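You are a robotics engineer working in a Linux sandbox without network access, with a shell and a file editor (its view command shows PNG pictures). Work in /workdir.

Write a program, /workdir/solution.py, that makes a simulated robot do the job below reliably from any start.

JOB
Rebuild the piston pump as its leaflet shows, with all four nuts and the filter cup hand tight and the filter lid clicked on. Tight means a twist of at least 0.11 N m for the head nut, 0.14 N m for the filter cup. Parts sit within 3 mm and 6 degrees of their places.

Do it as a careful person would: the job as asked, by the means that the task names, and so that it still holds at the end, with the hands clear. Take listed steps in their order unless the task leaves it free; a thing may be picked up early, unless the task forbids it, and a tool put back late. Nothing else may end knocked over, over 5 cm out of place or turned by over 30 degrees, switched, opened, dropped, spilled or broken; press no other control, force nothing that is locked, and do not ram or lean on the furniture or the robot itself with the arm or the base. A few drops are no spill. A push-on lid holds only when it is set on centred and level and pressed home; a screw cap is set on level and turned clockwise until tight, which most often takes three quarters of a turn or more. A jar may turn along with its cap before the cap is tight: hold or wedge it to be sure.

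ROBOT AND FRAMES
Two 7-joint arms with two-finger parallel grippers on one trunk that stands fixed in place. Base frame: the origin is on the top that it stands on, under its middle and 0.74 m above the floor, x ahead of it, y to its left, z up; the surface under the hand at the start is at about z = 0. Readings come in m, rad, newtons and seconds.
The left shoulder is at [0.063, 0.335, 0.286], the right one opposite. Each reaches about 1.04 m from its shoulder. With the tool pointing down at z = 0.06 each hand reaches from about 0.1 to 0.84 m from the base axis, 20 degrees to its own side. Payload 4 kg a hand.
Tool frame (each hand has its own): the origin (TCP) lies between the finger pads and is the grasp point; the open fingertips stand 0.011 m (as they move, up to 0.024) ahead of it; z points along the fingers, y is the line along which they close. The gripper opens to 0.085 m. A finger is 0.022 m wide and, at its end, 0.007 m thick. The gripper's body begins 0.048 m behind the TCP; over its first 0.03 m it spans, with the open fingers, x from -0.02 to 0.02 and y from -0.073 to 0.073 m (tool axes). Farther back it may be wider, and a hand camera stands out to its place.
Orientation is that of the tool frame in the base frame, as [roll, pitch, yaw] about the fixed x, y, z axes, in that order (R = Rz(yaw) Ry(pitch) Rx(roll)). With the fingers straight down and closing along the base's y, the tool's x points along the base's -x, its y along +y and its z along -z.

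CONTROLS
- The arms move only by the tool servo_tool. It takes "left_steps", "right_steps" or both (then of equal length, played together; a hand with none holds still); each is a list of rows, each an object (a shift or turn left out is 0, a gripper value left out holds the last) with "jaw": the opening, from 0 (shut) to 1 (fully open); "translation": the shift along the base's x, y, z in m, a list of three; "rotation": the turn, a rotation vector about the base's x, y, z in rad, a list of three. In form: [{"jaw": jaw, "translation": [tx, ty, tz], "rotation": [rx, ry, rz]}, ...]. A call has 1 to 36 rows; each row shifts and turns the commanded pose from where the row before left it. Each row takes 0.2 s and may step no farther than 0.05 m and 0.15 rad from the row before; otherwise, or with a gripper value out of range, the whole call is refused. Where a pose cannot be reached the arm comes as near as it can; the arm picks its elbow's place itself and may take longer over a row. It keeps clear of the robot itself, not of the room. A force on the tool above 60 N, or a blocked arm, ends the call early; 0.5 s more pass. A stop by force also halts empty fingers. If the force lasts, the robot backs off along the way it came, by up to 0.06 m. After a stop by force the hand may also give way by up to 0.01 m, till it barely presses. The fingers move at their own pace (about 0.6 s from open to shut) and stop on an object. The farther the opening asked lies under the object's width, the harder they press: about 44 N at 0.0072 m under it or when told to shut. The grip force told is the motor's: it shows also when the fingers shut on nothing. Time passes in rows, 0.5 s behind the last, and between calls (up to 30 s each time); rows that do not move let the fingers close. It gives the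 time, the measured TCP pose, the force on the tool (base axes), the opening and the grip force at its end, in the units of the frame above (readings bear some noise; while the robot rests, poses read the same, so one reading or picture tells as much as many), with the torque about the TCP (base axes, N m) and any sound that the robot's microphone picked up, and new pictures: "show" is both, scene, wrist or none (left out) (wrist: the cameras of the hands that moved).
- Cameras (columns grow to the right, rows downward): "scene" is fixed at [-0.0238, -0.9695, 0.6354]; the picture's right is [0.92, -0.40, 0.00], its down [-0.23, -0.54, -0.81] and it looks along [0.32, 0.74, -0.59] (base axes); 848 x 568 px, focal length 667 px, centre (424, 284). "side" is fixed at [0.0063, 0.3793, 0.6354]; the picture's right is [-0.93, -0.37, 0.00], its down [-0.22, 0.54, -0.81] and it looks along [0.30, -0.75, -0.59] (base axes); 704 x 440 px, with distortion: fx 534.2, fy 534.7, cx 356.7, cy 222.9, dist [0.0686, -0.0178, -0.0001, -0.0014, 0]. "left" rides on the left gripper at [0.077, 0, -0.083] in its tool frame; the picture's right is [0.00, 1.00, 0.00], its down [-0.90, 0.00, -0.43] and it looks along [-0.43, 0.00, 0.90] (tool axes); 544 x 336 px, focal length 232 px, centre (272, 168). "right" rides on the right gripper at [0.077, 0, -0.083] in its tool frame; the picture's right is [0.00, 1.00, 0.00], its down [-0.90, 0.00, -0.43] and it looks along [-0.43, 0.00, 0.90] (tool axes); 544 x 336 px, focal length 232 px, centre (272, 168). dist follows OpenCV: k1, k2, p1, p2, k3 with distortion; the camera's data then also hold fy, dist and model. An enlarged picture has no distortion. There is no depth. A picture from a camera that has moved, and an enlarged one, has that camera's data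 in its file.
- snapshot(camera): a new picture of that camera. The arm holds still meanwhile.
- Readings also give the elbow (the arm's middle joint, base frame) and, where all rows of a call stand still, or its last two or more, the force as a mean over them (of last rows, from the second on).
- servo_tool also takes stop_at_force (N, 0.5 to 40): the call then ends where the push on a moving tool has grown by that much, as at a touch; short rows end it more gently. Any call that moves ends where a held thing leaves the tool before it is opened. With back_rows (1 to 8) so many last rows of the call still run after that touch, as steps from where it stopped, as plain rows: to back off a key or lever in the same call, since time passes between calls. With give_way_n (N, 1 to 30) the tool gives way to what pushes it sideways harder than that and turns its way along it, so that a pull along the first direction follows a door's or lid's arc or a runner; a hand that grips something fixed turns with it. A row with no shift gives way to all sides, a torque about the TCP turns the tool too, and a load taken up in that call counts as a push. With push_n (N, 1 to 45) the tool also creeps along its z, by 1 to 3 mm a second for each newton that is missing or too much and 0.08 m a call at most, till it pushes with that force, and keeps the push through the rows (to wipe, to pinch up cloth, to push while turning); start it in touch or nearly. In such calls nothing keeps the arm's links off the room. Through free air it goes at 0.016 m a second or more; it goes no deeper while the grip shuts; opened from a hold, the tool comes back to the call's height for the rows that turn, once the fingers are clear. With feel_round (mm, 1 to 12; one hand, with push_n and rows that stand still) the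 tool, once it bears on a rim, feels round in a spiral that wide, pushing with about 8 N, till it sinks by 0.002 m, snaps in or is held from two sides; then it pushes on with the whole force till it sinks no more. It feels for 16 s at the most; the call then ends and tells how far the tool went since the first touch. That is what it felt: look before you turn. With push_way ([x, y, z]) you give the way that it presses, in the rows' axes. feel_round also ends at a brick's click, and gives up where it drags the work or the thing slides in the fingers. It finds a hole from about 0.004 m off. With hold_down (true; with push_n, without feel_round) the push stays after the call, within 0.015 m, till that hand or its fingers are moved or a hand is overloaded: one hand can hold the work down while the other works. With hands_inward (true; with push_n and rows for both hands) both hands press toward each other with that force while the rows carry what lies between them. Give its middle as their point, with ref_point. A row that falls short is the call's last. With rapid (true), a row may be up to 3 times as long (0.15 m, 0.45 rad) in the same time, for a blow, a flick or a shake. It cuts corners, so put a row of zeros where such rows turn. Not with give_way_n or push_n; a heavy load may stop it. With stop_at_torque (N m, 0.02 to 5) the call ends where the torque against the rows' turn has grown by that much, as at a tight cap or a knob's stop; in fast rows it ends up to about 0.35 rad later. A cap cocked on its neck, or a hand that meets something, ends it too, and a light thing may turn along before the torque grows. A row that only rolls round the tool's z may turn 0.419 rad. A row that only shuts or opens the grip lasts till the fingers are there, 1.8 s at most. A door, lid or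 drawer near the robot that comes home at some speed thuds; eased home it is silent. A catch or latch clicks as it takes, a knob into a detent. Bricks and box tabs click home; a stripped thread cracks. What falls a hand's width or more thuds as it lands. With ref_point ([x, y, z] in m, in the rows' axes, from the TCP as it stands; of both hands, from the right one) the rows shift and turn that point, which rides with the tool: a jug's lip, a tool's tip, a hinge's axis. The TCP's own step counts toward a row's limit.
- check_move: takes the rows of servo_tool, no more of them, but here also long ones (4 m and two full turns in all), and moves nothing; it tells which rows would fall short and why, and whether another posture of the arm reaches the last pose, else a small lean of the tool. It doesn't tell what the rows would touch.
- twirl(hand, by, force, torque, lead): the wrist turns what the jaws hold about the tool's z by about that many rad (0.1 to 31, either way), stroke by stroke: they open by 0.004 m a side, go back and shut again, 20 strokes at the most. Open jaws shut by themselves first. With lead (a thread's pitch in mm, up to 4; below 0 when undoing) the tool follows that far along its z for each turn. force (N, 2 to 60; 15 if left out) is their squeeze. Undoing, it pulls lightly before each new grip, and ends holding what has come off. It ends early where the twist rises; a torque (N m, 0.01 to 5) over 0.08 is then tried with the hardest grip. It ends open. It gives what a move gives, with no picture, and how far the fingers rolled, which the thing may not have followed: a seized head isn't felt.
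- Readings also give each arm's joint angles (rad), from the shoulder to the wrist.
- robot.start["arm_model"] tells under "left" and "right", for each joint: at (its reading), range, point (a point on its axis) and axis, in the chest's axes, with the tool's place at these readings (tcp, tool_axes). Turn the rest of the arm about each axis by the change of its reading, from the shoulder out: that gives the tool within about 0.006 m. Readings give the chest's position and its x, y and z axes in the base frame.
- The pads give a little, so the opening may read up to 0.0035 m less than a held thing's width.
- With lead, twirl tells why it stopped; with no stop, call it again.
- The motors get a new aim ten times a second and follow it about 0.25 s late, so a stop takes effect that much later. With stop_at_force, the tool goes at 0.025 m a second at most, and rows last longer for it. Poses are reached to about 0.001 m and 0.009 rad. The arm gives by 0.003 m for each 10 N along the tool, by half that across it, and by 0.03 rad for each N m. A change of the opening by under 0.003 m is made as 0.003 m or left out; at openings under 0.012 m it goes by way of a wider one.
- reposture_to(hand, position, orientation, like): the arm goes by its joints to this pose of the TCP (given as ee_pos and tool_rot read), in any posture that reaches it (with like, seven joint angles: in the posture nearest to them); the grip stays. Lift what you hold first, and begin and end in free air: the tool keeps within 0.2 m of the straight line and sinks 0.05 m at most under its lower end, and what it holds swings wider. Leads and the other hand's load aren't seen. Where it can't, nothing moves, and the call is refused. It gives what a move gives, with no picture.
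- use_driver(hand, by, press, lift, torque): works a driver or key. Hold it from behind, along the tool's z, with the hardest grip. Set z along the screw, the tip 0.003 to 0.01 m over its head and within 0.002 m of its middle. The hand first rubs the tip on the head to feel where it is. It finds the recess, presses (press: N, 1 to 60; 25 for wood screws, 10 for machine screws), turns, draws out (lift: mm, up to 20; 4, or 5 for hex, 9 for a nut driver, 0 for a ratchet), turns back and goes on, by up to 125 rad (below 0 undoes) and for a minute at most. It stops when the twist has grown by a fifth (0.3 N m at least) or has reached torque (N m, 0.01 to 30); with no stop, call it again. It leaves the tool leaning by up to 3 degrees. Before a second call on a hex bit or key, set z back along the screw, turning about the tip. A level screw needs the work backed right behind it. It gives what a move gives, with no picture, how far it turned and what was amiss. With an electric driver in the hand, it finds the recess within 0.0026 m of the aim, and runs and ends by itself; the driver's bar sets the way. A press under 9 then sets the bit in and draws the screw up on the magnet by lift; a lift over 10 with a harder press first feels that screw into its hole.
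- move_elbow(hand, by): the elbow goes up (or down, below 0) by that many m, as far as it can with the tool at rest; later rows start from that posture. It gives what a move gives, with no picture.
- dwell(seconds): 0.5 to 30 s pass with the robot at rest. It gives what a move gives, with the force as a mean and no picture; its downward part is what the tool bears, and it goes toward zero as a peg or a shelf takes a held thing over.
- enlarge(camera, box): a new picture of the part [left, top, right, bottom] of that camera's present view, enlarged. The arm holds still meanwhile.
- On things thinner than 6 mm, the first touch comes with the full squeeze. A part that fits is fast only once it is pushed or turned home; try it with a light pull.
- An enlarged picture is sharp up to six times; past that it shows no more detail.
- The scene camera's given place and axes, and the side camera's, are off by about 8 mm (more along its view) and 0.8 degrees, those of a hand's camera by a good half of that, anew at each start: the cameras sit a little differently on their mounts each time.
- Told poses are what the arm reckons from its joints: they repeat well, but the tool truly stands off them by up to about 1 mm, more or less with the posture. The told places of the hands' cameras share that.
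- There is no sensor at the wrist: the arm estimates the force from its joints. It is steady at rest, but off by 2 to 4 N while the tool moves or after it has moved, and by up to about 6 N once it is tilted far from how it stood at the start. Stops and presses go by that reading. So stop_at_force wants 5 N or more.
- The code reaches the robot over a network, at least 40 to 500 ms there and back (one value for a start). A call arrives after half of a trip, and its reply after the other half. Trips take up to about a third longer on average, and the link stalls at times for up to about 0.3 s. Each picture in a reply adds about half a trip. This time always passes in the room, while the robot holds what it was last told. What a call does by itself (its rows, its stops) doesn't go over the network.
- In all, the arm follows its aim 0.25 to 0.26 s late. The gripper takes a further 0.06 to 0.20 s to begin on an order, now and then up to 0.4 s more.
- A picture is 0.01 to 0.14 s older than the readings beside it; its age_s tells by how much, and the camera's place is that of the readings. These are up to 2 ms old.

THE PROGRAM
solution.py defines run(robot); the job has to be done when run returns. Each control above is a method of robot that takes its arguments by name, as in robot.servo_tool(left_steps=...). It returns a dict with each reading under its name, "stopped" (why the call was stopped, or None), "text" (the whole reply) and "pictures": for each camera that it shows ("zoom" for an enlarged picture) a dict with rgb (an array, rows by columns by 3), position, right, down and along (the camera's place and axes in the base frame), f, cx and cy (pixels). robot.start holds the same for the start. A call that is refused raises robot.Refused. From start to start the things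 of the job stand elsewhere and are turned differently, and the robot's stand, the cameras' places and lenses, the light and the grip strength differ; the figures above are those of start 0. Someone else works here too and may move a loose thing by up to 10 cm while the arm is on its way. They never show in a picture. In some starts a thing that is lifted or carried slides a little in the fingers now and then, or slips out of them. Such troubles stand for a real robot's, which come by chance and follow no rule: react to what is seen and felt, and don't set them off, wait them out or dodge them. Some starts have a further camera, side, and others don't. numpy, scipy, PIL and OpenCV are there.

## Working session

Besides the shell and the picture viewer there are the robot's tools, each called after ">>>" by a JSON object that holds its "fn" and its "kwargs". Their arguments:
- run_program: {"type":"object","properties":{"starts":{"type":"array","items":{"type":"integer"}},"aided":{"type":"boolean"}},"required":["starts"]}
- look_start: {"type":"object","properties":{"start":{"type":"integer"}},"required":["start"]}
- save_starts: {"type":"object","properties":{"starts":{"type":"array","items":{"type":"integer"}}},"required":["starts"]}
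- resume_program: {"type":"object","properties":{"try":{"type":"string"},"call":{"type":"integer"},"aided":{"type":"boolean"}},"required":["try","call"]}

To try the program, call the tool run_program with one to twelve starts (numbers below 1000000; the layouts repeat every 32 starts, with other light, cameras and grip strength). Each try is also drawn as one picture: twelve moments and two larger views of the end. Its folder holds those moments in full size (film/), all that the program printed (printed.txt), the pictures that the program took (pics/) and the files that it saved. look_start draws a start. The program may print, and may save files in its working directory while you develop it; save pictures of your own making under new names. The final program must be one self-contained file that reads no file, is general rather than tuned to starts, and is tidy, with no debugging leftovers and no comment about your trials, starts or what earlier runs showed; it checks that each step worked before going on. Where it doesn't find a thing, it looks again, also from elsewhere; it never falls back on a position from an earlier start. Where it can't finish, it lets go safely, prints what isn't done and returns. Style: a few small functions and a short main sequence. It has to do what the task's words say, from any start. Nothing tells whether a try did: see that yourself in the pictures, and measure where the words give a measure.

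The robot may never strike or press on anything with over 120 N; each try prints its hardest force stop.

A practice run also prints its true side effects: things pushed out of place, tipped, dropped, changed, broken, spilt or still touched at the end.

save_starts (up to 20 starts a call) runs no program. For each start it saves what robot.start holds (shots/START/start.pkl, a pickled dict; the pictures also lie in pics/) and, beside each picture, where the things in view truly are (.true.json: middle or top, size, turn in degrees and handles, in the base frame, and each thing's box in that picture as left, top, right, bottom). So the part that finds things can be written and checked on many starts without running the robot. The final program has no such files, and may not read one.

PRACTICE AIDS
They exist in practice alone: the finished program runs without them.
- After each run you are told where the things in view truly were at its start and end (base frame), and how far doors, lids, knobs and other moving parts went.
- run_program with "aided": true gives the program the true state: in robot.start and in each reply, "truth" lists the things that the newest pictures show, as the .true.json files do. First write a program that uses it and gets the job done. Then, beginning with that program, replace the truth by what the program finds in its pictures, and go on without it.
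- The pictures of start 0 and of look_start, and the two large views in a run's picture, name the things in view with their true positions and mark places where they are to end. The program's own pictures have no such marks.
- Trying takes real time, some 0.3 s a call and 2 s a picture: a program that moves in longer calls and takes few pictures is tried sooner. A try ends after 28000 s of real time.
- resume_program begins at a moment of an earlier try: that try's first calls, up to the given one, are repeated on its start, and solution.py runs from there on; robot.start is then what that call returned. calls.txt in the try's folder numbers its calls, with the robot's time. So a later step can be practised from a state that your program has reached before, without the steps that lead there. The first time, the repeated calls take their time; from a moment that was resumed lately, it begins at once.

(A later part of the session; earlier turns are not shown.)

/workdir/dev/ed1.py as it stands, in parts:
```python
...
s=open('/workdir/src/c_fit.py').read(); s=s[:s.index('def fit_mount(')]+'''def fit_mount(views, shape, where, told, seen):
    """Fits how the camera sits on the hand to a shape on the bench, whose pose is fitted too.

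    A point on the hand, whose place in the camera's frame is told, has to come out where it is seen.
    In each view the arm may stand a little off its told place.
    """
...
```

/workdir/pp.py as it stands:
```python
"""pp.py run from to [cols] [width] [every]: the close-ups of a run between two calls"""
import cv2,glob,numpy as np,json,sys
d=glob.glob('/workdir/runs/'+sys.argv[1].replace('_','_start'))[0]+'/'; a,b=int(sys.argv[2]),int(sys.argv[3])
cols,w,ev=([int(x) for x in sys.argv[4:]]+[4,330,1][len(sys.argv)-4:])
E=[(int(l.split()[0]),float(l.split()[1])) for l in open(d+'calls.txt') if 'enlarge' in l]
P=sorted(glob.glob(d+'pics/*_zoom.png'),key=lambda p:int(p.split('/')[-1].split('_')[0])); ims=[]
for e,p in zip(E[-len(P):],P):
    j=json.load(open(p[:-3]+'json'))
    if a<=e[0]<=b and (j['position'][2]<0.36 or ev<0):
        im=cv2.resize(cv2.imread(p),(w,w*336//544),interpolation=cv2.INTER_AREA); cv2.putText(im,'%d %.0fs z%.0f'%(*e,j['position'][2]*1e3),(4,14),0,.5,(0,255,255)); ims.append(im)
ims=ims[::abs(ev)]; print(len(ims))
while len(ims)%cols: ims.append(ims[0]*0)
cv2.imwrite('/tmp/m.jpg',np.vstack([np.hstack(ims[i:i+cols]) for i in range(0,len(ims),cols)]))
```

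>>> {"fn": "run_program", "kwargs": {"starts": [1056,1057,1058,1059,1060,1061,1062,1063,1064,1065,1066,1067]}}

```text
start 1056: the program ran to its end; ended at 1089 s after 570 calls; force stops 0; side effects: none; picture: runs/063_start1056/film.png
truly, at the start (base frame, m): finned cylinder middle [0.248, -0.178, 0.022], turned 32.0 degrees; piston middle [0.143, -0.059, 0.033], turned -31.0 degrees; valve plate middle [0.384, -0.165, 0.016], turned -79.0 degrees; disc valve middle [0.443, -0.265, 0.008], turned 175.0 degrees; disc valve middle [0.487, -0.322, 0.008], turned 81.0 degrees; cylinder head middle [0.284, -0.035, 0.018], turned -168.0 degrees; pleated filter middle [0.439, -0.506, 0.013], turned 38.0 degrees; head nut middle [0.178, -0.248, 0.008], turned -178.0 degrees; head nut middle [0.493, -0.364, 0.008], turned 130.0 degrees; head nut middle [0.337, -0.593, 0.019], turned 52.0 degrees; head nut middle [0.335, -0.403, 0.008], turned -46.0 degrees; filter cup middle [0.193, -0.359, 0.015], turned -153.0 degrees; filter lid middle [0.142, -0.544, 0.009], turned 12.0 degrees; piston block middle [0.395, -0.043, 0.016], turned -90.0 degrees; pegged nut block middle [0.325, -0.523, 0.009], turned -92.0 degrees; short plate rest middle [0.384, -0.165, 0.006], turned -79.0 degrees
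truly, at the end (base frame, m): finned cylinder middle [0.33, -0.305, 0.072], turned -90.0 degrees; piston middle [0.33, -0.305, 0.057], turned -106.0 degrees; valve plate middle [0.33, -0.305, 0.098], turned -90.0 degrees; disc valve middle [0.33, -0.294, 0.106], turned -140.0 degrees; disc valve middle [0.331, -0.316, 0.106], turned 29.0 degrees; cylinder head middle [0.331, -0.305, 0.119], turned 90.0 degrees; pleated filter middle [0.331, -0.305, 0.152], turned 12.0 degrees; head nut middle [0.311, -0.275, 0.13], turned -144.0 degrees; head nut middle [0.311, -0.335, 0.13], turned 29.0 degrees; head nut middle [0.349, -0.275, 0.13], turned 152.0 degrees; head nut middle [0.349, -0.335, 0.13], turned -82.0 degrees; filter cup middle [0.331, -0.305, 0.143], turned -42.0 degrees; filter lid middle [0.331, -0.305, 0.162], turned 177.0 degrees; pump crankcase middle [0.338, -0.305, 0.067], turned -90.0 degrees; short plate rest middle [0.384, -0.165, 0.006], turned -79.0 degrees; pump leaflet middle [0.614, -0.305, 0.133], turned -90.0 degrees

start 1057: the program ran to its end; ended at 1066 s after 564 calls; force stops 0; side effects: none; picture: runs/063_start1057/film.png
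truly, at the start (base frame, m): finned cylinder middle [0.19, -0.115, 0.022], turned 114.0 degrees; piston middle [0.445, 0.123, 0.033], turned 93.0 degrees; valve plate middle [0.383, -0.072, 0.016], turned -107.0 degrees; disc valve middle [0.451, -0.16, 0.008], turned -179.0 degrees; disc valve middle [0.312, -0.027, 0.008], turned 80.0 degrees; cylinder head middle [0.191, 0.012, 0.018], turned 46.0 degrees; pleated filter middle [0.374, -0.325, 0.013], turned -94.0 degrees; head nut middle [0.151, -0.412, 0.008], turned 87.0 degrees; head nut middle [0.254, -0.425, 0.019], turned -19.0 degrees; head nut middle [0.212, -0.352, 0.008], turned -151.0 degrees; head nut middle [0.183, -0.222, 0.008], turned -26.0 degrees; filter cup middle [0.457, -0.22, 0.015], turned 67.0 degrees; filter lid middle [0.449, -0.333, 0.009], turned -164.0 degrees; pump leaflet middle [0.614, -0.205, 0.133], turned -90.0 degrees; short plate rest middle [0.383, -0.072, 0.006], turned -107.0 degrees; piston block middle [0.395, 0.057, 0.016], turned -90.0 degrees
truly, at the end (base frame, m): finned cylinder middle [0.331, -0.205, 0.072], turned 90.0 degrees; piston middle [0.331, -0.205, 0.057], turned 61.0 degrees; valve plate middle [0.331, -0.205, 0.098], turned -90.0 degrees; disc valve middle [0.331, -0.193, 0.106], turned -158.0 degrees; disc valve middle [0.33, -0.216, 0.106], turned 67.0 degrees; cylinder head middle [0.33, -0.204, 0.119], turned 90.0 degrees; pleated filter middle [0.331, -0.204, 0.152], turned -138.0 degrees; head nut middle [0.349, -0.235, 0.13], turned 92.0 degrees; head nut middle [0.311, -0.175, 0.13], turned 35.0 degrees; head nut middle [0.349, -0.175, 0.13], turned 148.0 degrees; head nut middle [0.311, -0.235, 0.13], turned -36.0 degrees; filter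 cup middle [0.33, -0.204, 0.143], turned 151.0 degrees; filter lid middle [0.33, -0.204, 0.162], turned -113.0 degrees; pump crankcase middle [0.338, -0.205, 0.067], turned -90.0 degrees; short plate rest middle [0.384, -0.072, 0.006], turned -107.0 degrees; pump leaflet middle [0.614, -0.205, 0.133], turned -90.0 degrees

start 1058: the program ran to its end; ended at 1153 s after 579 calls; force stops 0; side effects: none; picture: runs/063_start1058/film.png
truly, at the start (base frame, m): finned cylinder middle [0.27, 0.055, 0.022], turned 100.0 degrees; piston middle [0.539, 0.168, 0.033], turned 155.0 degrees; valve plate middle [0.371, 0.036, 0.016], turned -99.0 degrees; disc valve middle [0.297, -0.433, 0.008], turned 161.0 degrees; disc valve middle [0.142, 0.034, 0.008], turned 153.0 degrees; cylinder head middle [0.458, -0.004, 0.018], turned 101.0 degrees; pleated filter middle [0.378, -0.28, 0.013], turned 164.0 degrees; head nut middle [0.253, -0.089, 0.008], turned 118.0 degrees; head nut middle [0.151, -0.409, 0.008], turned -177.0 degrees; head nut middle [0.195, -0.142, 0.008], turned -84.0 degrees; head nut middle [0.49, -0.173, 0.008], turned 118.0 degrees; filter cup middle [0.459, -0.251, 0.015], turned -117.0 degrees; filter lid middle [0.374, -0.41, 0.009], turned 5.0 degrees; pump leaflet middle [0.617, -0.088, 0.133], turned -90.0 degrees; pump crankcase middle [0.338, -0.105, 0.067], turned -90.0 degrees; short plate rest middle [0.371, 0.036, 0.006], turned -99.0 degrees
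truly, at the end (base frame, m): finned cylinder middle [0.331, -0.105, 0.072], turned 90.0 degrees; piston middle [0.331, -0.105, 0.057], turned 141.0 degrees; valve plate middle [0.33, -0.105, 0.098], turned -90.0 degrees; disc valve middle [0.331, -0.116, 0.106], turned -138.0 degrees; disc valve middle [0.331, -0.093, 0.106], turned 109.0 degrees; cylinder head middle [0.331, -0.105, 0.119], turned 90.0 degrees; pleated filter middle [0.33, -0.105, 0.152], turned 118.0 degrees; head nut middle [0.311, -0.075, 0.13], turned 31.0 degrees; head nut middle [0.349, -0.075, 0.13], turned 146.0 degrees; head nut middle [0.311, -0.135, 0.13], turned -98.0 degrees; head nut middle [0.349, -0.135, 0.13], turned 30.0 degrees; filter cup middle [0.331, -0.105, 0.143], turned -22.0 degrees; filter lid middle [0.331, -0.105, 0.162], turned 48.0 degrees; pump crankcase middle [0.338, -0.105, 0.067], turned -90.0 degrees; short plate rest middle [0.371, 0.036, 0.006], turned -99.0 degrees; pump leaflet middle [0.617, -0.088, 0.133], turned -90.0 degrees

start 1059: the program ran to its end; ended at 1257 s after 618 calls; force stops 0; side effects: none; picture: runs/063_start1059/film.png
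truly, at the start (base frame, m): finned cylinder middle [0.407, -0.084, 0.022], turned -95.0 degrees; piston middle [0.42, 0.081, 0.033], turned 78.0 degrees; valve plate middle [0.259, 0.085, 0.016], turned -119.0 degrees; disc valve middle [0.144, 0.015, 0.008], turned -29.0 degrees; disc valve middle [0.145, -0.383, 0.008], turned 124.0 degrees; cylinder head middle [0.072, 0.134, 0.018], turned 162.0 degrees; pleated filter middle [0.363, -0.199, 0.013], turned -179.0 degrees; head nut middle [0.429, -0.153, 0.008], turned 166.0 degrees; head nut middle [0.373, -0.383, 0.008], turned -25.0 degrees; head nut middle [0.406, -0.278, 0.008], turned -166.0 degrees; head nut middle [0.424, -0.351, 0.008], turned 28.0 degrees; filter cup middle [0.416, 0.008, 0.015], turned -169.0 degrees; filter lid middle [0.289, -0.371, 0.009], turned 179.0 degrees; pump leaflet middle [0.564, -0.055, 0.133], turned -90.0 degrees; light switch rocker middle [0.686, -0.25, 0.453], turned to 7.0 degrees (shut -7.0, open 7.0); pump crankcase middle [0.288, -0.055, 0.067], turned -90.0 degrees
truly, at the end (base frame, m): finned cylinder middle [0.28, -0.054, 0.072], turned -90.0 degrees; piston middle [0.281, -0.054, 0.057], turned 79.0 degrees; valve plate middle [0.281, -0.055, 0.098], turned -90.0 degrees; disc valve middle [0.281, -0.066, 0.106], turned -57.0 degrees; cylinder head middle [0.281, -0.054, 0.119], turned 90.0 degrees; pleated filter middle [0.28, -0.055, 0.152], turned -60.0 degrees; head nut middle [0.299, -0.085, 0.13], turned 83.0 degrees; head nut middle [0.261, -0.025, 0.13], turned -37.0 degrees; head nut middle [0.261, -0.085, 0.13], turned -106.0 degrees; head nut middle [0.299, -0.025, 0.13], turned 137.0 degrees; filter cup middle [0.281, -0.054, 0.143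], turned -105.0 degrees; filter lid middle [0.281, -0.054, 0.162], turned -88.0 degrees; pump crankcase middle [0.288, -0.055, 0.067], turned -90.0 degrees; short plate rest middle [0.259, 0.085, 0.006], turned -119.0 degrees; pump leaflet middle [0.564, -0.055, 0.133], turned -90.0 degrees; pegged nut block middle [0.205, -0.245, 0.009], turned -90.0 degrees
truly, parts that move: light switch rocker turns from -7 (shut) to 7 (open) degrees: 7 at the start, 7 to 7 on the way, 7 at the end
Trouble: the head nut left the fingers.

start 1060: the program ran to its end; ended at 1756 s after 736 calls; force stops 0; side effects: none; picture: runs/063_start1060/film.png
truly, at the start (base frame, m): finned cylinder middle [0.192, -0.064, 0.022], turned -126.0 degrees; piston middle [0.377, 0.229, 0.033], turned -178.0 degrees; valve plate middle [0.351, 0.052, 0.016], turned -86.0 degrees; disc valve middle [0.435, -0.009, 0.008], turned 79.0 degrees; disc valve middle [0.393, -0.348, 0.008], turned -52.0 degrees; cylinder head middle [0.199, 0.092, 0.018], turned -12.0 degrees; pleated filter middle [0.554, -0.339, 0.013], turned -21.0 degrees; head nut middle [0.266, -0.196, 0.008], turned 151.0 degrees; head nut middle [0.221, -0.173, 0.008], turned -69.0 degrees; head nut middle [0.186, -0.157, 0.008], turned 66.0 degrees; head nut middle [0.446, -0.144, 0.008], turned -127.0 degrees; filter cup middle [0.4, -0.213, 0.015], turned -178.0 degrees; filter lid middle [0.388, -0.403, 0.009], turned -92.0 degrees; pump leaflet middle [0.596, -0.06, 0.133], turned -94.0 degrees; pump crankcase middle [0.338, -0.105, 0.067], turned -90.0 degrees; short plate rest middle [0.351, 0.052, 0.006], turned -86.0 degrees
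truly, at the end (base frame, m): finned cylinder middle [0.331, -0.104, 0.072], turned -90.0 degrees; piston middle [0.33, -0.104, 0.057], turned -13.0 degrees; valve plate middle [0.331, -0.105, 0.098], turned -90.0 degrees; disc valve middle [0.331, -0.093, 0.106], turned 78.0 degrees; disc valve middle [0.332, -0.116, 0.106], turned -32.0 degrees; cylinder head middle [0.331, -0.105, 0.119], turned -90.0 degrees; pleated filter middle [0.33, -0.105, 0.152], turned -41.0 degrees; head nut middle [0.311, -0.075, 0.13], turned 164.0 degrees; head nut middle [0.349, -0.135, 0.13], turned -136.0 degrees; head nut middle [0.349, -0.075, 0.13], turned 39.0 degrees; head nut middle [0.311, -0.135, 0.13], turned 156.0 degrees; filter cup middle [0.331, -0.105, 0.143], turned -72.0 degrees; filter lid middle [0.331, -0.105, 0.162], turned -44.0 degrees; pump crankcase middle [0.338, -0.105, 0.067], turned -90.0 degrees; short plate rest middle [0.351, 0.052, 0.006], turned -86.0 degrees; pump leaflet middle [0.596, -0.06, 0.133], turned -94.0 degrees
Trouble: the finned cylinder is not where it was seen.
Trouble: the finned cylinder left the fingers.
Trouble: the piston left the fingers.

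start 1061: the program ran to its end; ended at 1564 s after 854 calls; force stops 0; side effects: none; picture: runs/063_start1061/film.png
truly, at the start (base frame, m): finned cylinder middle [0.45, -0.346, 0.022], turned 68.0 degrees; piston middle [0.227, -0.152, 0.033], turned -34.0 degrees; valve plate middle [0.372, -0.033, 0.016], turned -90.0 degrees; disc valve middle [0.367, -0.314, 0.008], turned -128.0 degrees; disc valve middle [0.222, -0.087, 0.008], turned -47.0 degrees; cylinder head middle [0.159, 0.0, 0.018], turned -50.0 degrees; pleated filter middle [0.491, -0.487, 0.013], turned 132.0 degrees; head nut middle [0.339, -0.445, 0.008], turned 41.0 degrees; head nut middle [0.314, -0.538, 0.008], turned -159.0 degrees; head nut middle [0.307, -0.076, 0.008], turned 128.0 degrees; head nut middle [0.247, -0.265, 0.008], turned 139.0 degrees; filter cup middle [0.155, -0.148, 0.015], turned -13.0 degrees; filter lid middle [0.395, -0.502, 0.009], turned -90.0 degrees; pump leaflet middle [0.614, -0.205, 0.133], turned -90.0 degrees; short plate rest middle [0.372, -0.033, 0.006], turned -90.0 degrees; piston block middle [0.395, 0.057, 0.016], turned -90.0 degrees
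truly, at the end (base frame, m): finned cylinder middle [0.331, -0.205, 0.072], turned 90.0 degrees; piston middle [0.331, -0.204, 0.057], turned -56.0 degrees; valve plate middle [0.331, -0.205, 0.098], turned 90.0 degrees; disc valve middle [0.33, -0.194, 0.106], turned -100.0 degrees; disc valve middle [0.33, -0.216, 0.106], turned -75.0 degrees; cylinder head middle [0.331, -0.205, 0.119], turned -90.0 degrees; pleated filter middle [0.33, -0.205, 0.152], turned 102.0 degrees; head nut middle [0.349, -0.175, 0.13], turned 72.0 degrees; head nut middle [0.311, -0.235, 0.13], turned 131.0 degrees; head nut middle [0.349, -0.235, 0.13], turned 79.0 degrees; head nut middle [0.311, -0.175, 0.13], turned -161.0 degrees; filter cup middle [0.331, -0.205, 0.143], turned 18.0 degrees; filter lid middle [0.331, -0.205, 0.162], turned -43.0 degrees; pump crankcase middle [0.338, -0.205, 0.067], turned -90.0 degrees; short plate rest middle [0.372, -0.033, 0.006], turned -90.0 degrees; pump leaflet middle [0.614, -0.205, 0.133], turned -90.0 degrees
truly, parts that move: light switch rocker turns from -7 (shut) to 7 (open) degrees: 7 at the start, 7 to 7 on the way, 7 at the end
Trouble: the finned cylinder left the fingers.
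Trouble: the valve plate left the fingers.
Trouble: the valve plate left the fingers.
Trouble: the valve plate left the fingers.

start 1062: the program ran to its end; ended at 1286 s after 632 calls; force stops 0; side effects: none; picture: runs/063_start1062/film.png
truly, at the start (base frame, m): finned cylinder middle [0.119, -0.116, 0.022], turned 149.0 degrees; piston middle [0.504, 0.059, 0.033], turned -40.0 degrees; valve plate middle [0.419, -0.07, 0.016], turned -103.0 degrees; disc valve middle [0.25, -0.151, 0.008], turned 65.0 degrees; disc valve middle [0.457, -0.164, 0.008], turned -52.0 degrees; cylinder head middle [0.19, 0.076, 0.018], turned -12.0 degrees; pleated filter middle [0.146, -0.463, 0.013], turned 128.0 degrees; head nut middle [0.182, -0.407, 0.008], turned 29.0 degrees; head nut middle [0.487, -0.357, 0.008], turned 172.0 degrees; head nut middle [0.482, -0.294, 0.008], turned 23.0 degrees; head nut middle [0.421, -0.298, 0.008], turned 116.0 degrees; filter cup middle [0.115, -0.229, 0.015], turned 174.0 degrees; filter lid middle [0.365, -0.489, 0.009], turned -118.0 degrees; pump leaflet middle [0.614, -0.205, 0.133], turned -90.0 degrees; short plate rest middle [0.419, -0.07, 0.006], turned -103.0 degrees; piston block middle [0.395, 0.057, 0.016], turned -90.0 degrees
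truly, at the end (base frame, m): finned cylinder middle [0.33, -0.205, 0.072], turned 90.0 degrees; piston middle [0.33, -0.205, 0.057], turned -57.0 degrees; valve plate middle [0.331, -0.205, 0.098], turned -90.0 degrees; disc valve middle [0.331, -0.193, 0.106], turned -12.0 degrees; disc valve middle [0.331, -0.216, 0.106], turned -53.0 degrees; cylinder head middle [0.331, -0.205, 0.119], turned -90.0 degrees; pleated filter middle [0.331, -0.205, 0.152], turned -150.0 degrees; head nut middle [0.311, -0.175, 0.13], turned 86.0 degrees; head nut middle [0.349, -0.175, 0.13], turned -161.0 degrees; head nut middle [0.349, -0.235, 0.13], turned 25.0 degrees; head nut middle [0.311, -0.235, 0.13], turned 137.0 degrees; filter cup middle [0.331, -0.205, 0.143], turned 81.0 degrees; filter lid middle [0.331, -0.205, 0.162], turned -58.0 degrees; pump crankcase middle [0.338, -0.205, 0.067], turned -90.0 degrees; short plate rest middle [0.419, -0.07, 0.006], turned -103.0 degrees; pump leaflet middle [0.614, -0.205, 0.133], turned -90.0 degrees
Trouble: the finned cylinder is not where it was seen.

start 1063: the program ran to its end; ended at 1116 s after 595 calls; force stops 0; side effects: none; picture: runs/063_start1063/film.png
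truly, at the start (base frame, m): finned cylinder middle [0.152, -0.125, 0.022], turned 157.0 degrees; piston middle [0.32, 0.144, 0.033], turned -167.0 degrees; valve plate middle [0.417, 0.044, 0.016], turned -106.0 degrees; disc valve middle [0.219, -0.408, 0.008], turned 53.0 degrees; disc valve middle [0.31, 0.024, 0.008], turned -37.0 degrees; cylinder head middle [0.232, 0.116, 0.018], turned 17.0 degrees; pleated filter middle [0.604, -0.399, 0.013], turned 17.0 degrees; head nut middle [0.167, -0.261, 0.008], turned 51.0 degrees; head nut middle [0.352, -0.303, 0.008], turned 162.0 degrees; head nut middle [0.439, -0.044, 0.008], turned -151.0 degrees; head nut middle [0.454, -0.125, 0.008], turned -48.0 degrees; filter cup middle [0.156, 0.004, 0.015], turned -110.0 degrees; filter lid middle [0.423, -0.322, 0.009], turned 128.0 degrees; pump leaflet middle [0.608, -0.105, 0.133], turned -93.0 degrees; short plate rest middle [0.417, 0.044, 0.006], turned -106.0 degrees; pump crankcase middle [0.338, -0.105, 0.067], turned -90.0 degrees
truly, at the end (base frame, m): finned cylinder middle [0.33, -0.104, 0.072], turned 90.0 degrees; piston middle [0.33, -0.104, 0.057], turned 165.0 degrees; valve plate middle [0.33, -0.104, 0.098], turned -90.0 degrees; disc valve middle [0.33, -0.093, 0.106], turned -170.0 degrees; disc valve middle [0.331, -0.116, 0.106], turned -98.0 degrees; cylinder head middle [0.331, -0.104, 0.119], turned -90.0 degrees; pleated filter middle [0.331, -0.105, 0.152], turned -13.0 degrees; head nut middle [0.349, -0.135, 0.13], turned -31.0 degrees; head nut middle [0.349, -0.075, 0.13], turned -155.0 degrees; head nut middle [0.311, -0.075, 0.13], turned -149.0 degrees; head nut middle [0.311, -0.135, 0.13], turned -37.0 degrees; filter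 cup middle [0.331, -0.104, 0.143], turned -88.0 degrees; filter lid middle [0.331, -0.104, 0.162], turned 159.0 degrees; pump crankcase middle [0.338, -0.105, 0.067], turned -90.0 degrees; short plate rest middle [0.417, 0.044, 0.006], turned -106.0 degrees; pump leaflet middle [0.608, -0.105, 0.133], turned -93.0 degrees

start 1064: the program ran to its end; ended at 1205 s after 640 calls; force stops 0; side effects: none; picture: runs/063_start1064/film.png
truly, at the start (base frame, m): finned cylinder middle [0.085, -0.128, 0.022], turned 171.0 degrees; piston middle [0.155, 0.006, 0.033], turned 84.0 degrees; valve plate middle [0.409, 0.037, 0.016], turned -107.0 degrees; disc valve middle [0.378, -0.077, 0.008], turned -19.0 degrees; disc valve middle [0.445, -0.224, 0.008], turned -123.0 degrees; cylinder head middle [0.205, 0.143, 0.018], turned 143.0 degrees; pleated filter middle [0.419, -0.129, 0.013], turned 100.0 degrees; head nut middle [0.177, -0.147, 0.008], turned -118.0 degrees; head nut middle [0.388, -0.275, 0.008], turned 122.0 degrees; head nut middle [0.137, -0.248, 0.008], turned -164.0 degrees; head nut middle [0.225, -0.38, 0.008], turned -71.0 degrees; filter cup middle [0.352, -0.203, 0.015], turned 87.0 degrees; filter lid middle [0.324, -0.327, 0.009], turned -26.0 degrees; pump leaflet middle [0.568, -0.067, 0.133], turned -90.0 degrees; short plate rest middle [0.409, 0.037, 0.006], turned -107.0 degrees; pump crankcase middle [0.288, -0.055, 0.067], turned -90.0 degrees
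truly, at the end (base frame, m): finned cylinder middle [0.28, -0.055, 0.072], turned -90.0 degrees; piston middle [0.28, -0.055, 0.057], turned 69.0 degrees; valve plate middle [0.28, -0.055, 0.098], turned -89.0 degrees; disc valve middle [0.28, -0.043, 0.106], turned -105.0 degrees; disc valve middle [0.28, -0.065, 0.106], turned 166.0 degrees; cylinder head middle [0.28, -0.055, 0.119], turned 91.0 degrees; pleated filter middle [0.28, -0.054, 0.152], turned 45.0 degrees; head nut middle [0.261, -0.085, 0.13], turned -145.0 degrees; head nut middle [0.299, -0.085, 0.13], turned 104.0 degrees; head nut middle [0.261, -0.025, 0.13], turned 103.0 degrees; head nut middle [0.299, -0.025, 0.13], turned 38.0 degrees; filter cup middle [0.28, -0.055, 0.143], turned 167.0 degrees; filter lid middle [0.28, -0.055, 0.162], turned 20.0 degrees; pump crankcase middle [0.288, -0.055, 0.067], turned -90.0 degrees; short plate rest middle [0.409, 0.037, 0.006], turned -107.0 degrees; pump leaflet middle [0.568, -0.067, 0.133], turned -90.0 degrees
Trouble: the pleated filter left the fingers.

start 1065: the program ran to its end; ended at 1132 s after 557 calls; force stops 0; side effects: none; picture: runs/063_start1065/film.png
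truly, at the start (base frame, m): finned cylinder middle [0.171, -0.041, 0.022], turned 148.0 degrees; piston middle [0.251, 0.086, 0.033], turned 170.0 degrees; valve plate middle [0.434, 0.008, 0.016], turned -64.0 degrees; disc valve middle [0.32, -0.464, 0.008], turned -80.0 degrees; disc valve middle [0.314, -0.008, 0.008], turned 17.0 degrees; cylinder head middle [0.189, -0.177, 0.018], turned 123.0 degrees; pleated filter middle [0.446, -0.29, 0.013], turned 54.0 degrees; head nut middle [0.213, -0.256, 0.008], turned -100.0 degrees; head nut middle [0.327, -0.345, 0.008], turned -158.0 degrees; head nut middle [0.267, -0.455, 0.019], turned -120.0 degrees; head nut middle [0.149, -0.418, 0.008], turned -128.0 degrees; filter cup middle [0.47, -0.409, 0.015], turned 15.0 degrees; filter lid middle [0.388, -0.432, 0.009], turned -76.0 degrees; pump leaflet middle [0.601, -0.122, 0.133], turned -88.0 degrees; short plate rest middle [0.434, 0.008, 0.006], turned -64.0 degrees; piston block middle [0.395, 0.107, 0.016], turned -90.0 degrees
truly, at the end (base frame, m): finned cylinder middle [0.331, -0.155, 0.072], turned 90.0 degrees; piston middle [0.331, -0.155, 0.057], turned 143.0 degrees; valve plate middle [0.331, -0.155, 0.098], turned -90.0 degrees; disc valve middle [0.331, -0.167, 0.106], turned 41.0 degrees; disc valve middle [0.331, -0.143, 0.106], turned -7.0 degrees; cylinder head middle [0.331, -0.155, 0.119], turned 90.0 degrees; pleated filter middle [0.33, -0.156, 0.152], turned 11.0 degrees; head nut middle [0.311, -0.185, 0.13], turned -33.0 degrees; head nut middle [0.311, -0.125, 0.13], turned -84.0 degrees; head nut middle [0.349, -0.125, 0.13], turned -29.0 degrees; head nut middle [0.349, -0.185, 0.13], turned -144.0 degrees; filter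 cup middle [0.331, -0.155, 0.143], turned 125.0 degrees; filter lid middle [0.331, -0.155, 0.162], turned -32.0 degrees; pump crankcase middle [0.338, -0.155, 0.067], turned -90.0 degrees; pump leaflet middle [0.601, -0.122, 0.133], turned -88.0 degrees; short plate rest middle [0.434, 0.008, 0.006], turned -64.0 degrees

start 1066: the program ran to its end; ended at 1189 s after 581 calls; force stops 0; side effects: none; picture: runs/063_start1066/film.png
truly, at the start (base frame, m): finned cylinder middle [0.137, -0.017, 0.022], turned 93.0 degrees; piston middle [0.447, 0.031, 0.033], turned -125.0 degrees; valve plate middle [0.377, 0.052, 0.016], turned -90.0 degrees; disc valve middle [0.324, 0.011, 0.008], turned -114.0 degrees; disc valve middle [0.3, -0.194, 0.008], turned -177.0 degrees; cylinder head middle [0.094, 0.101, 0.018], turned -62.0 degrees; pleated filter middle [0.084, -0.202, 0.013], turned 97.0 degrees; head nut middle [0.129, -0.099, 0.008], turned 148.0 degrees; head nut middle [0.195, -0.063, 0.008], turned -13.0 degrees; head nut middle [0.209, -0.127, 0.008], turned 173.0 degrees; head nut middle [0.484, -0.232, 0.008], turned 93.0 degrees; filter cup middle [0.444, -0.062, 0.015], turned -93.0 degrees; filter lid middle [0.464, -0.362, 0.009], turned 74.0 degrees; pump leaflet middle [0.614, -0.105, 0.133], turned -90.0 degrees; pump crankcase middle [0.338, -0.105, 0.067], turned -90.0 degrees; light switch rocker middle [0.736, -0.3, 0.453], turned to 7.0 degrees (shut -7.0, open 7.0)
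truly, at the end (base frame, m): finned cylinder middle [0.33, -0.104, 0.072], turned 90.0 degrees; piston middle [0.33, -0.104, 0.057], turned -120.0 degrees; valve plate middle [0.33, -0.104, 0.098], turned -90.0 degrees; disc valve middle [0.33, -0.116, 0.106], turned 170.0 degrees; disc valve middle [0.33, -0.093, 0.106], turned -173.0 degrees; cylinder head middle [0.33, -0.104, 0.119], turned -90.0 degrees; pleated filter middle [0.33, -0.105, 0.152], turned 66.0 degrees; head nut middle [0.349, -0.075, 0.13], turned 147.0 degrees; head nut middle [0.311, -0.075, 0.13], turned -26.0 degrees; head nut middle [0.311, -0.135, 0.13], turned 144.0 degrees; head nut middle [0.349, -0.135, 0.13], turned 150.0 degrees; filter cup middle [0.33, -0.104, 0.143], turned -31.0 degrees; filter lid middle [0.33, -0.104, 0.162], turned 121.0 degrees; pump crankcase middle [0.338, -0.105, 0.067], turned -90.0 degrees; short plate rest middle [0.377, 0.052, 0.006], turned -90.0 degrees; pump leaflet middle [0.614, -0.105, 0.133], turned -90.0 degrees
truly, parts that move: light switch rocker turns from -7 (shut) to 7 (open) degrees: 7 at the start, 7 to 7 on the way, 7 at the end

start 1067: the program ran to its end; ended at 1203 s after 608 calls; force stops 0; side effects: none; picture: runs/063_start1067/film.png
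truly, at the start (base frame, m): finned cylinder middle [0.404, -0.096, 0.022], turned 71.0 degrees; piston middle [0.301, 0.123, 0.033], turned -7.0 degrees; valve plate middle [0.218, 0.088, 0.016], turned -61.0 degrees; disc valve middle [0.117, -0.208, 0.008], turned -170.0 degrees; disc valve middle [0.098, -0.034, 0.008], turned 159.0 degrees; cylinder head middle [0.185, -0.117, 0.018], turned -90.0 degrees; pleated filter middle [0.255, -0.365, 0.013], turned 50.0 degrees; head nut middle [0.417, -0.28, 0.008], turned 120.0 degrees; head nut middle [0.111, -0.161, 0.008], turned -93.0 degrees; head nut middle [0.145, -0.045, 0.008], turned 15.0 degrees; head nut middle [0.187, -0.384, 0.008], turned 150.0 degrees; filter cup middle [0.347, -0.219, 0.015], turned -83.0 degrees; filter lid middle [0.369, -0.335, 0.009], turned 179.0 degrees; pump leaflet middle [0.564, -0.055, 0.133], turned -90.0 degrees; light switch rocker middle [0.686, -0.25, 0.453], turned to 7.0 degrees (shut -7.0, open 7.0); pump crankcase middle [0.288, -0.055, 0.067], turned -90.0 degrees
truly, at the end (base frame, m): finned cylinder middle [0.28, -0.055, 0.072], turned 90.0 degrees; piston middle [0.281, -0.054, 0.057], turned -18.0 degrees; valve plate middle [0.28, -0.054, 0.098], turned -90.0 degrees; disc valve middle [0.28, -0.042, 0.106], turned 135.0 degrees; disc valve middle [0.281, -0.065, 0.106], turned -99.0 degrees; cylinder head middle [0.28, -0.054, 0.119], turned -90.0 degrees; pleated filter middle [0.28, -0.054, 0.152], turned 155.0 degrees; head nut middle [0.261, -0.085, 0.13], turned -159.0 degrees; head nut middle [0.299, -0.085, 0.13], turned -92.0 degrees; head nut middle [0.261, -0.025, 0.13], turned 31.0 degrees; head nut middle [0.299, -0.025, 0.13], turned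 -156.0 degrees; filter cup middle [0.28, -0.054, 0.143], turned 6.0 degrees; filter lid middle [0.28, -0.054, 0.162], turned -121.0 degrees; pump crankcase middle [0.288, -0.055, 0.067], turned -90.0 degrees; short plate rest middle [0.218, 0.088, 0.006], turned -61.0 degrees; pump leaflet middle [0.564, -0.055, 0.133], turned -90.0 degrees
truly, parts that move: light switch rocker turns from -7 (shut) to 7 (open) degrees: 7 at the start, 7 to 7 on the way, 7 at the end
```

```bash
cd /workdir && python pp.py 063_1059 165 215 8 190 && cp /tmp/m.jpg /tmp/a.jpg && python pp.py 063_1061 140 420 8 190 && cp /tmp/m.jpg /tmp/b.jpg && python -c "
import cv2,numpy as np
cv2.imwrite('/tmp/m.jpg',np.vstack([np.pad(cv2.imread('/tmp/%s.jpg'%k),((0,8),(0,0),(0,0)),constant_values=255) for k in 'ab']))"; cmp solution.py runs/063_start1061/solution.py && echo same; grep -nE "open\(|pickle|truth|imwrite|TODO|start [0-9]|trial" solution.py | head; grep -n "print(" solution.py; sed -n 1,22p solution.py
```

```text
16
55
same
1419:            print(f"Trouble: {trouble}.")
1438:        print(f"Stopped: {trouble}. Not done: {', '.join(step.kind.name for step in steps)}.")
"""Rebuilds the piston pump with the right arm and its hand camera.

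The camera looks the bench over, and models of the parts are fitted to the edges in its pictures. Each part is then
picked, lined up by eye, lowered by feel, fastened and checked. The main sequence is run, at the end of the file.

Lengths are in mm, angles in rad and poses are 4 x 4 matrices in the base frame.
"""
import contextlib
import functools
import itertools
from dataclasses import dataclass, replace

import cv2
import numpy as np
from scipy import ndimage
from scipy.spatial.transform import Rotation

# ---------------------------------------------------------------- geometry

UP, QUARTER = np.array([0.0, 0.0, 1.0]), np.pi / 2
inv, norm = np.linalg.inv, np.linalg.norm
```

View /tmp/m.jpg

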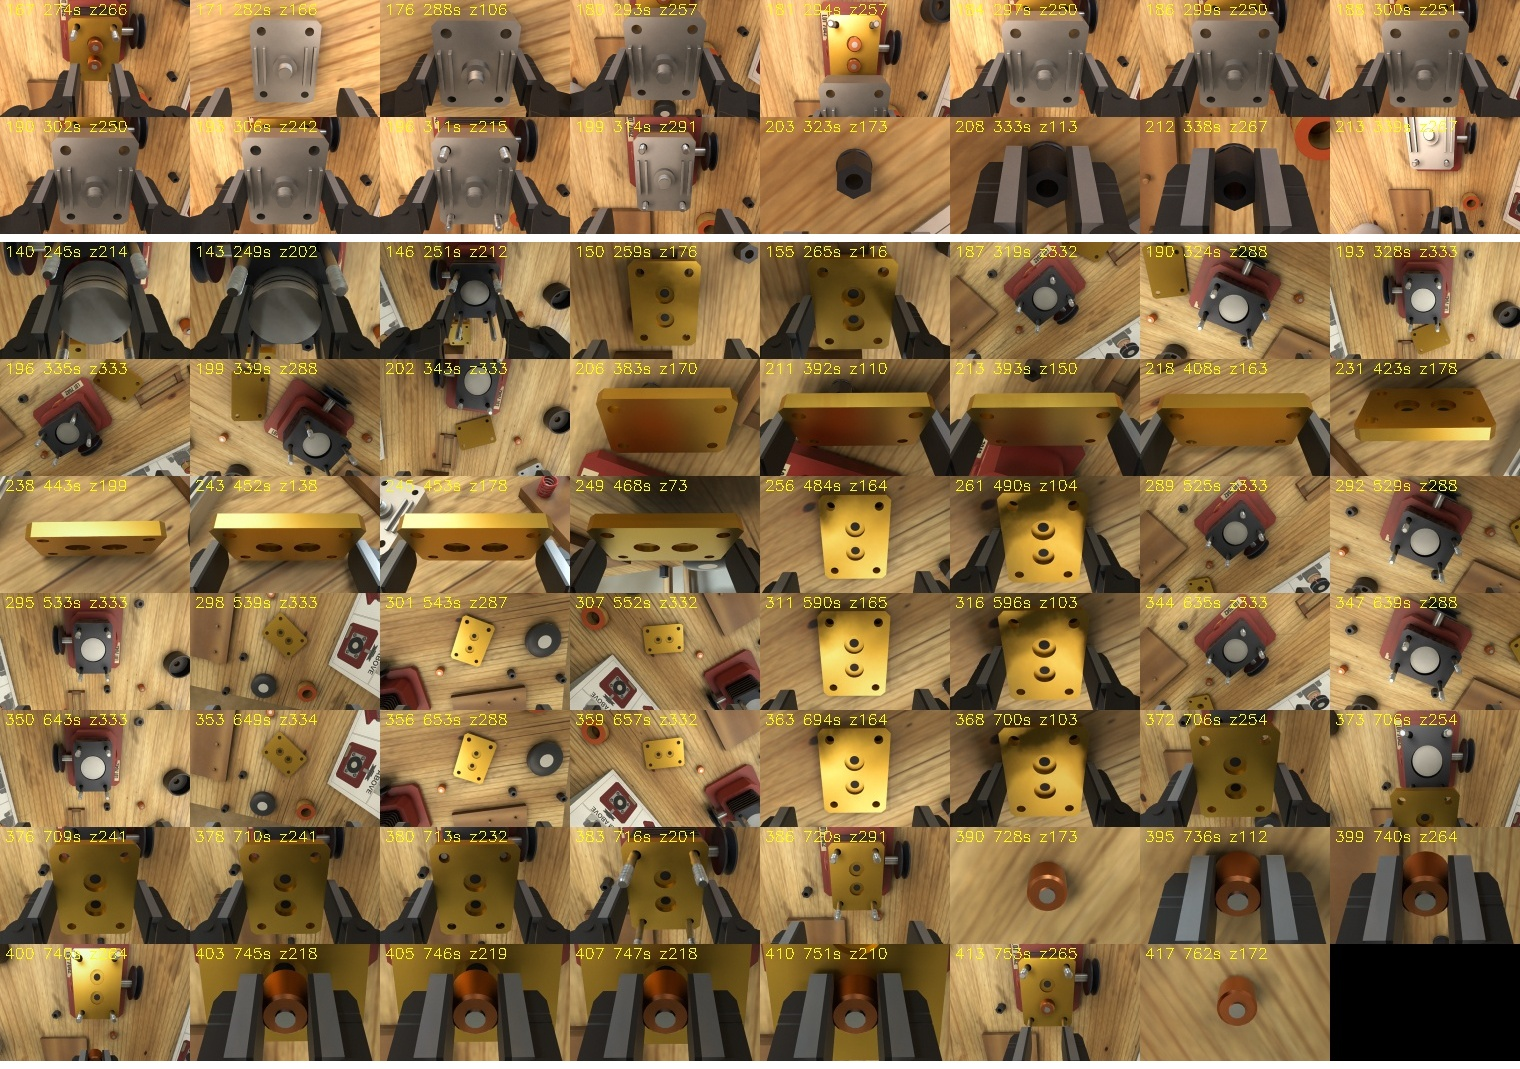

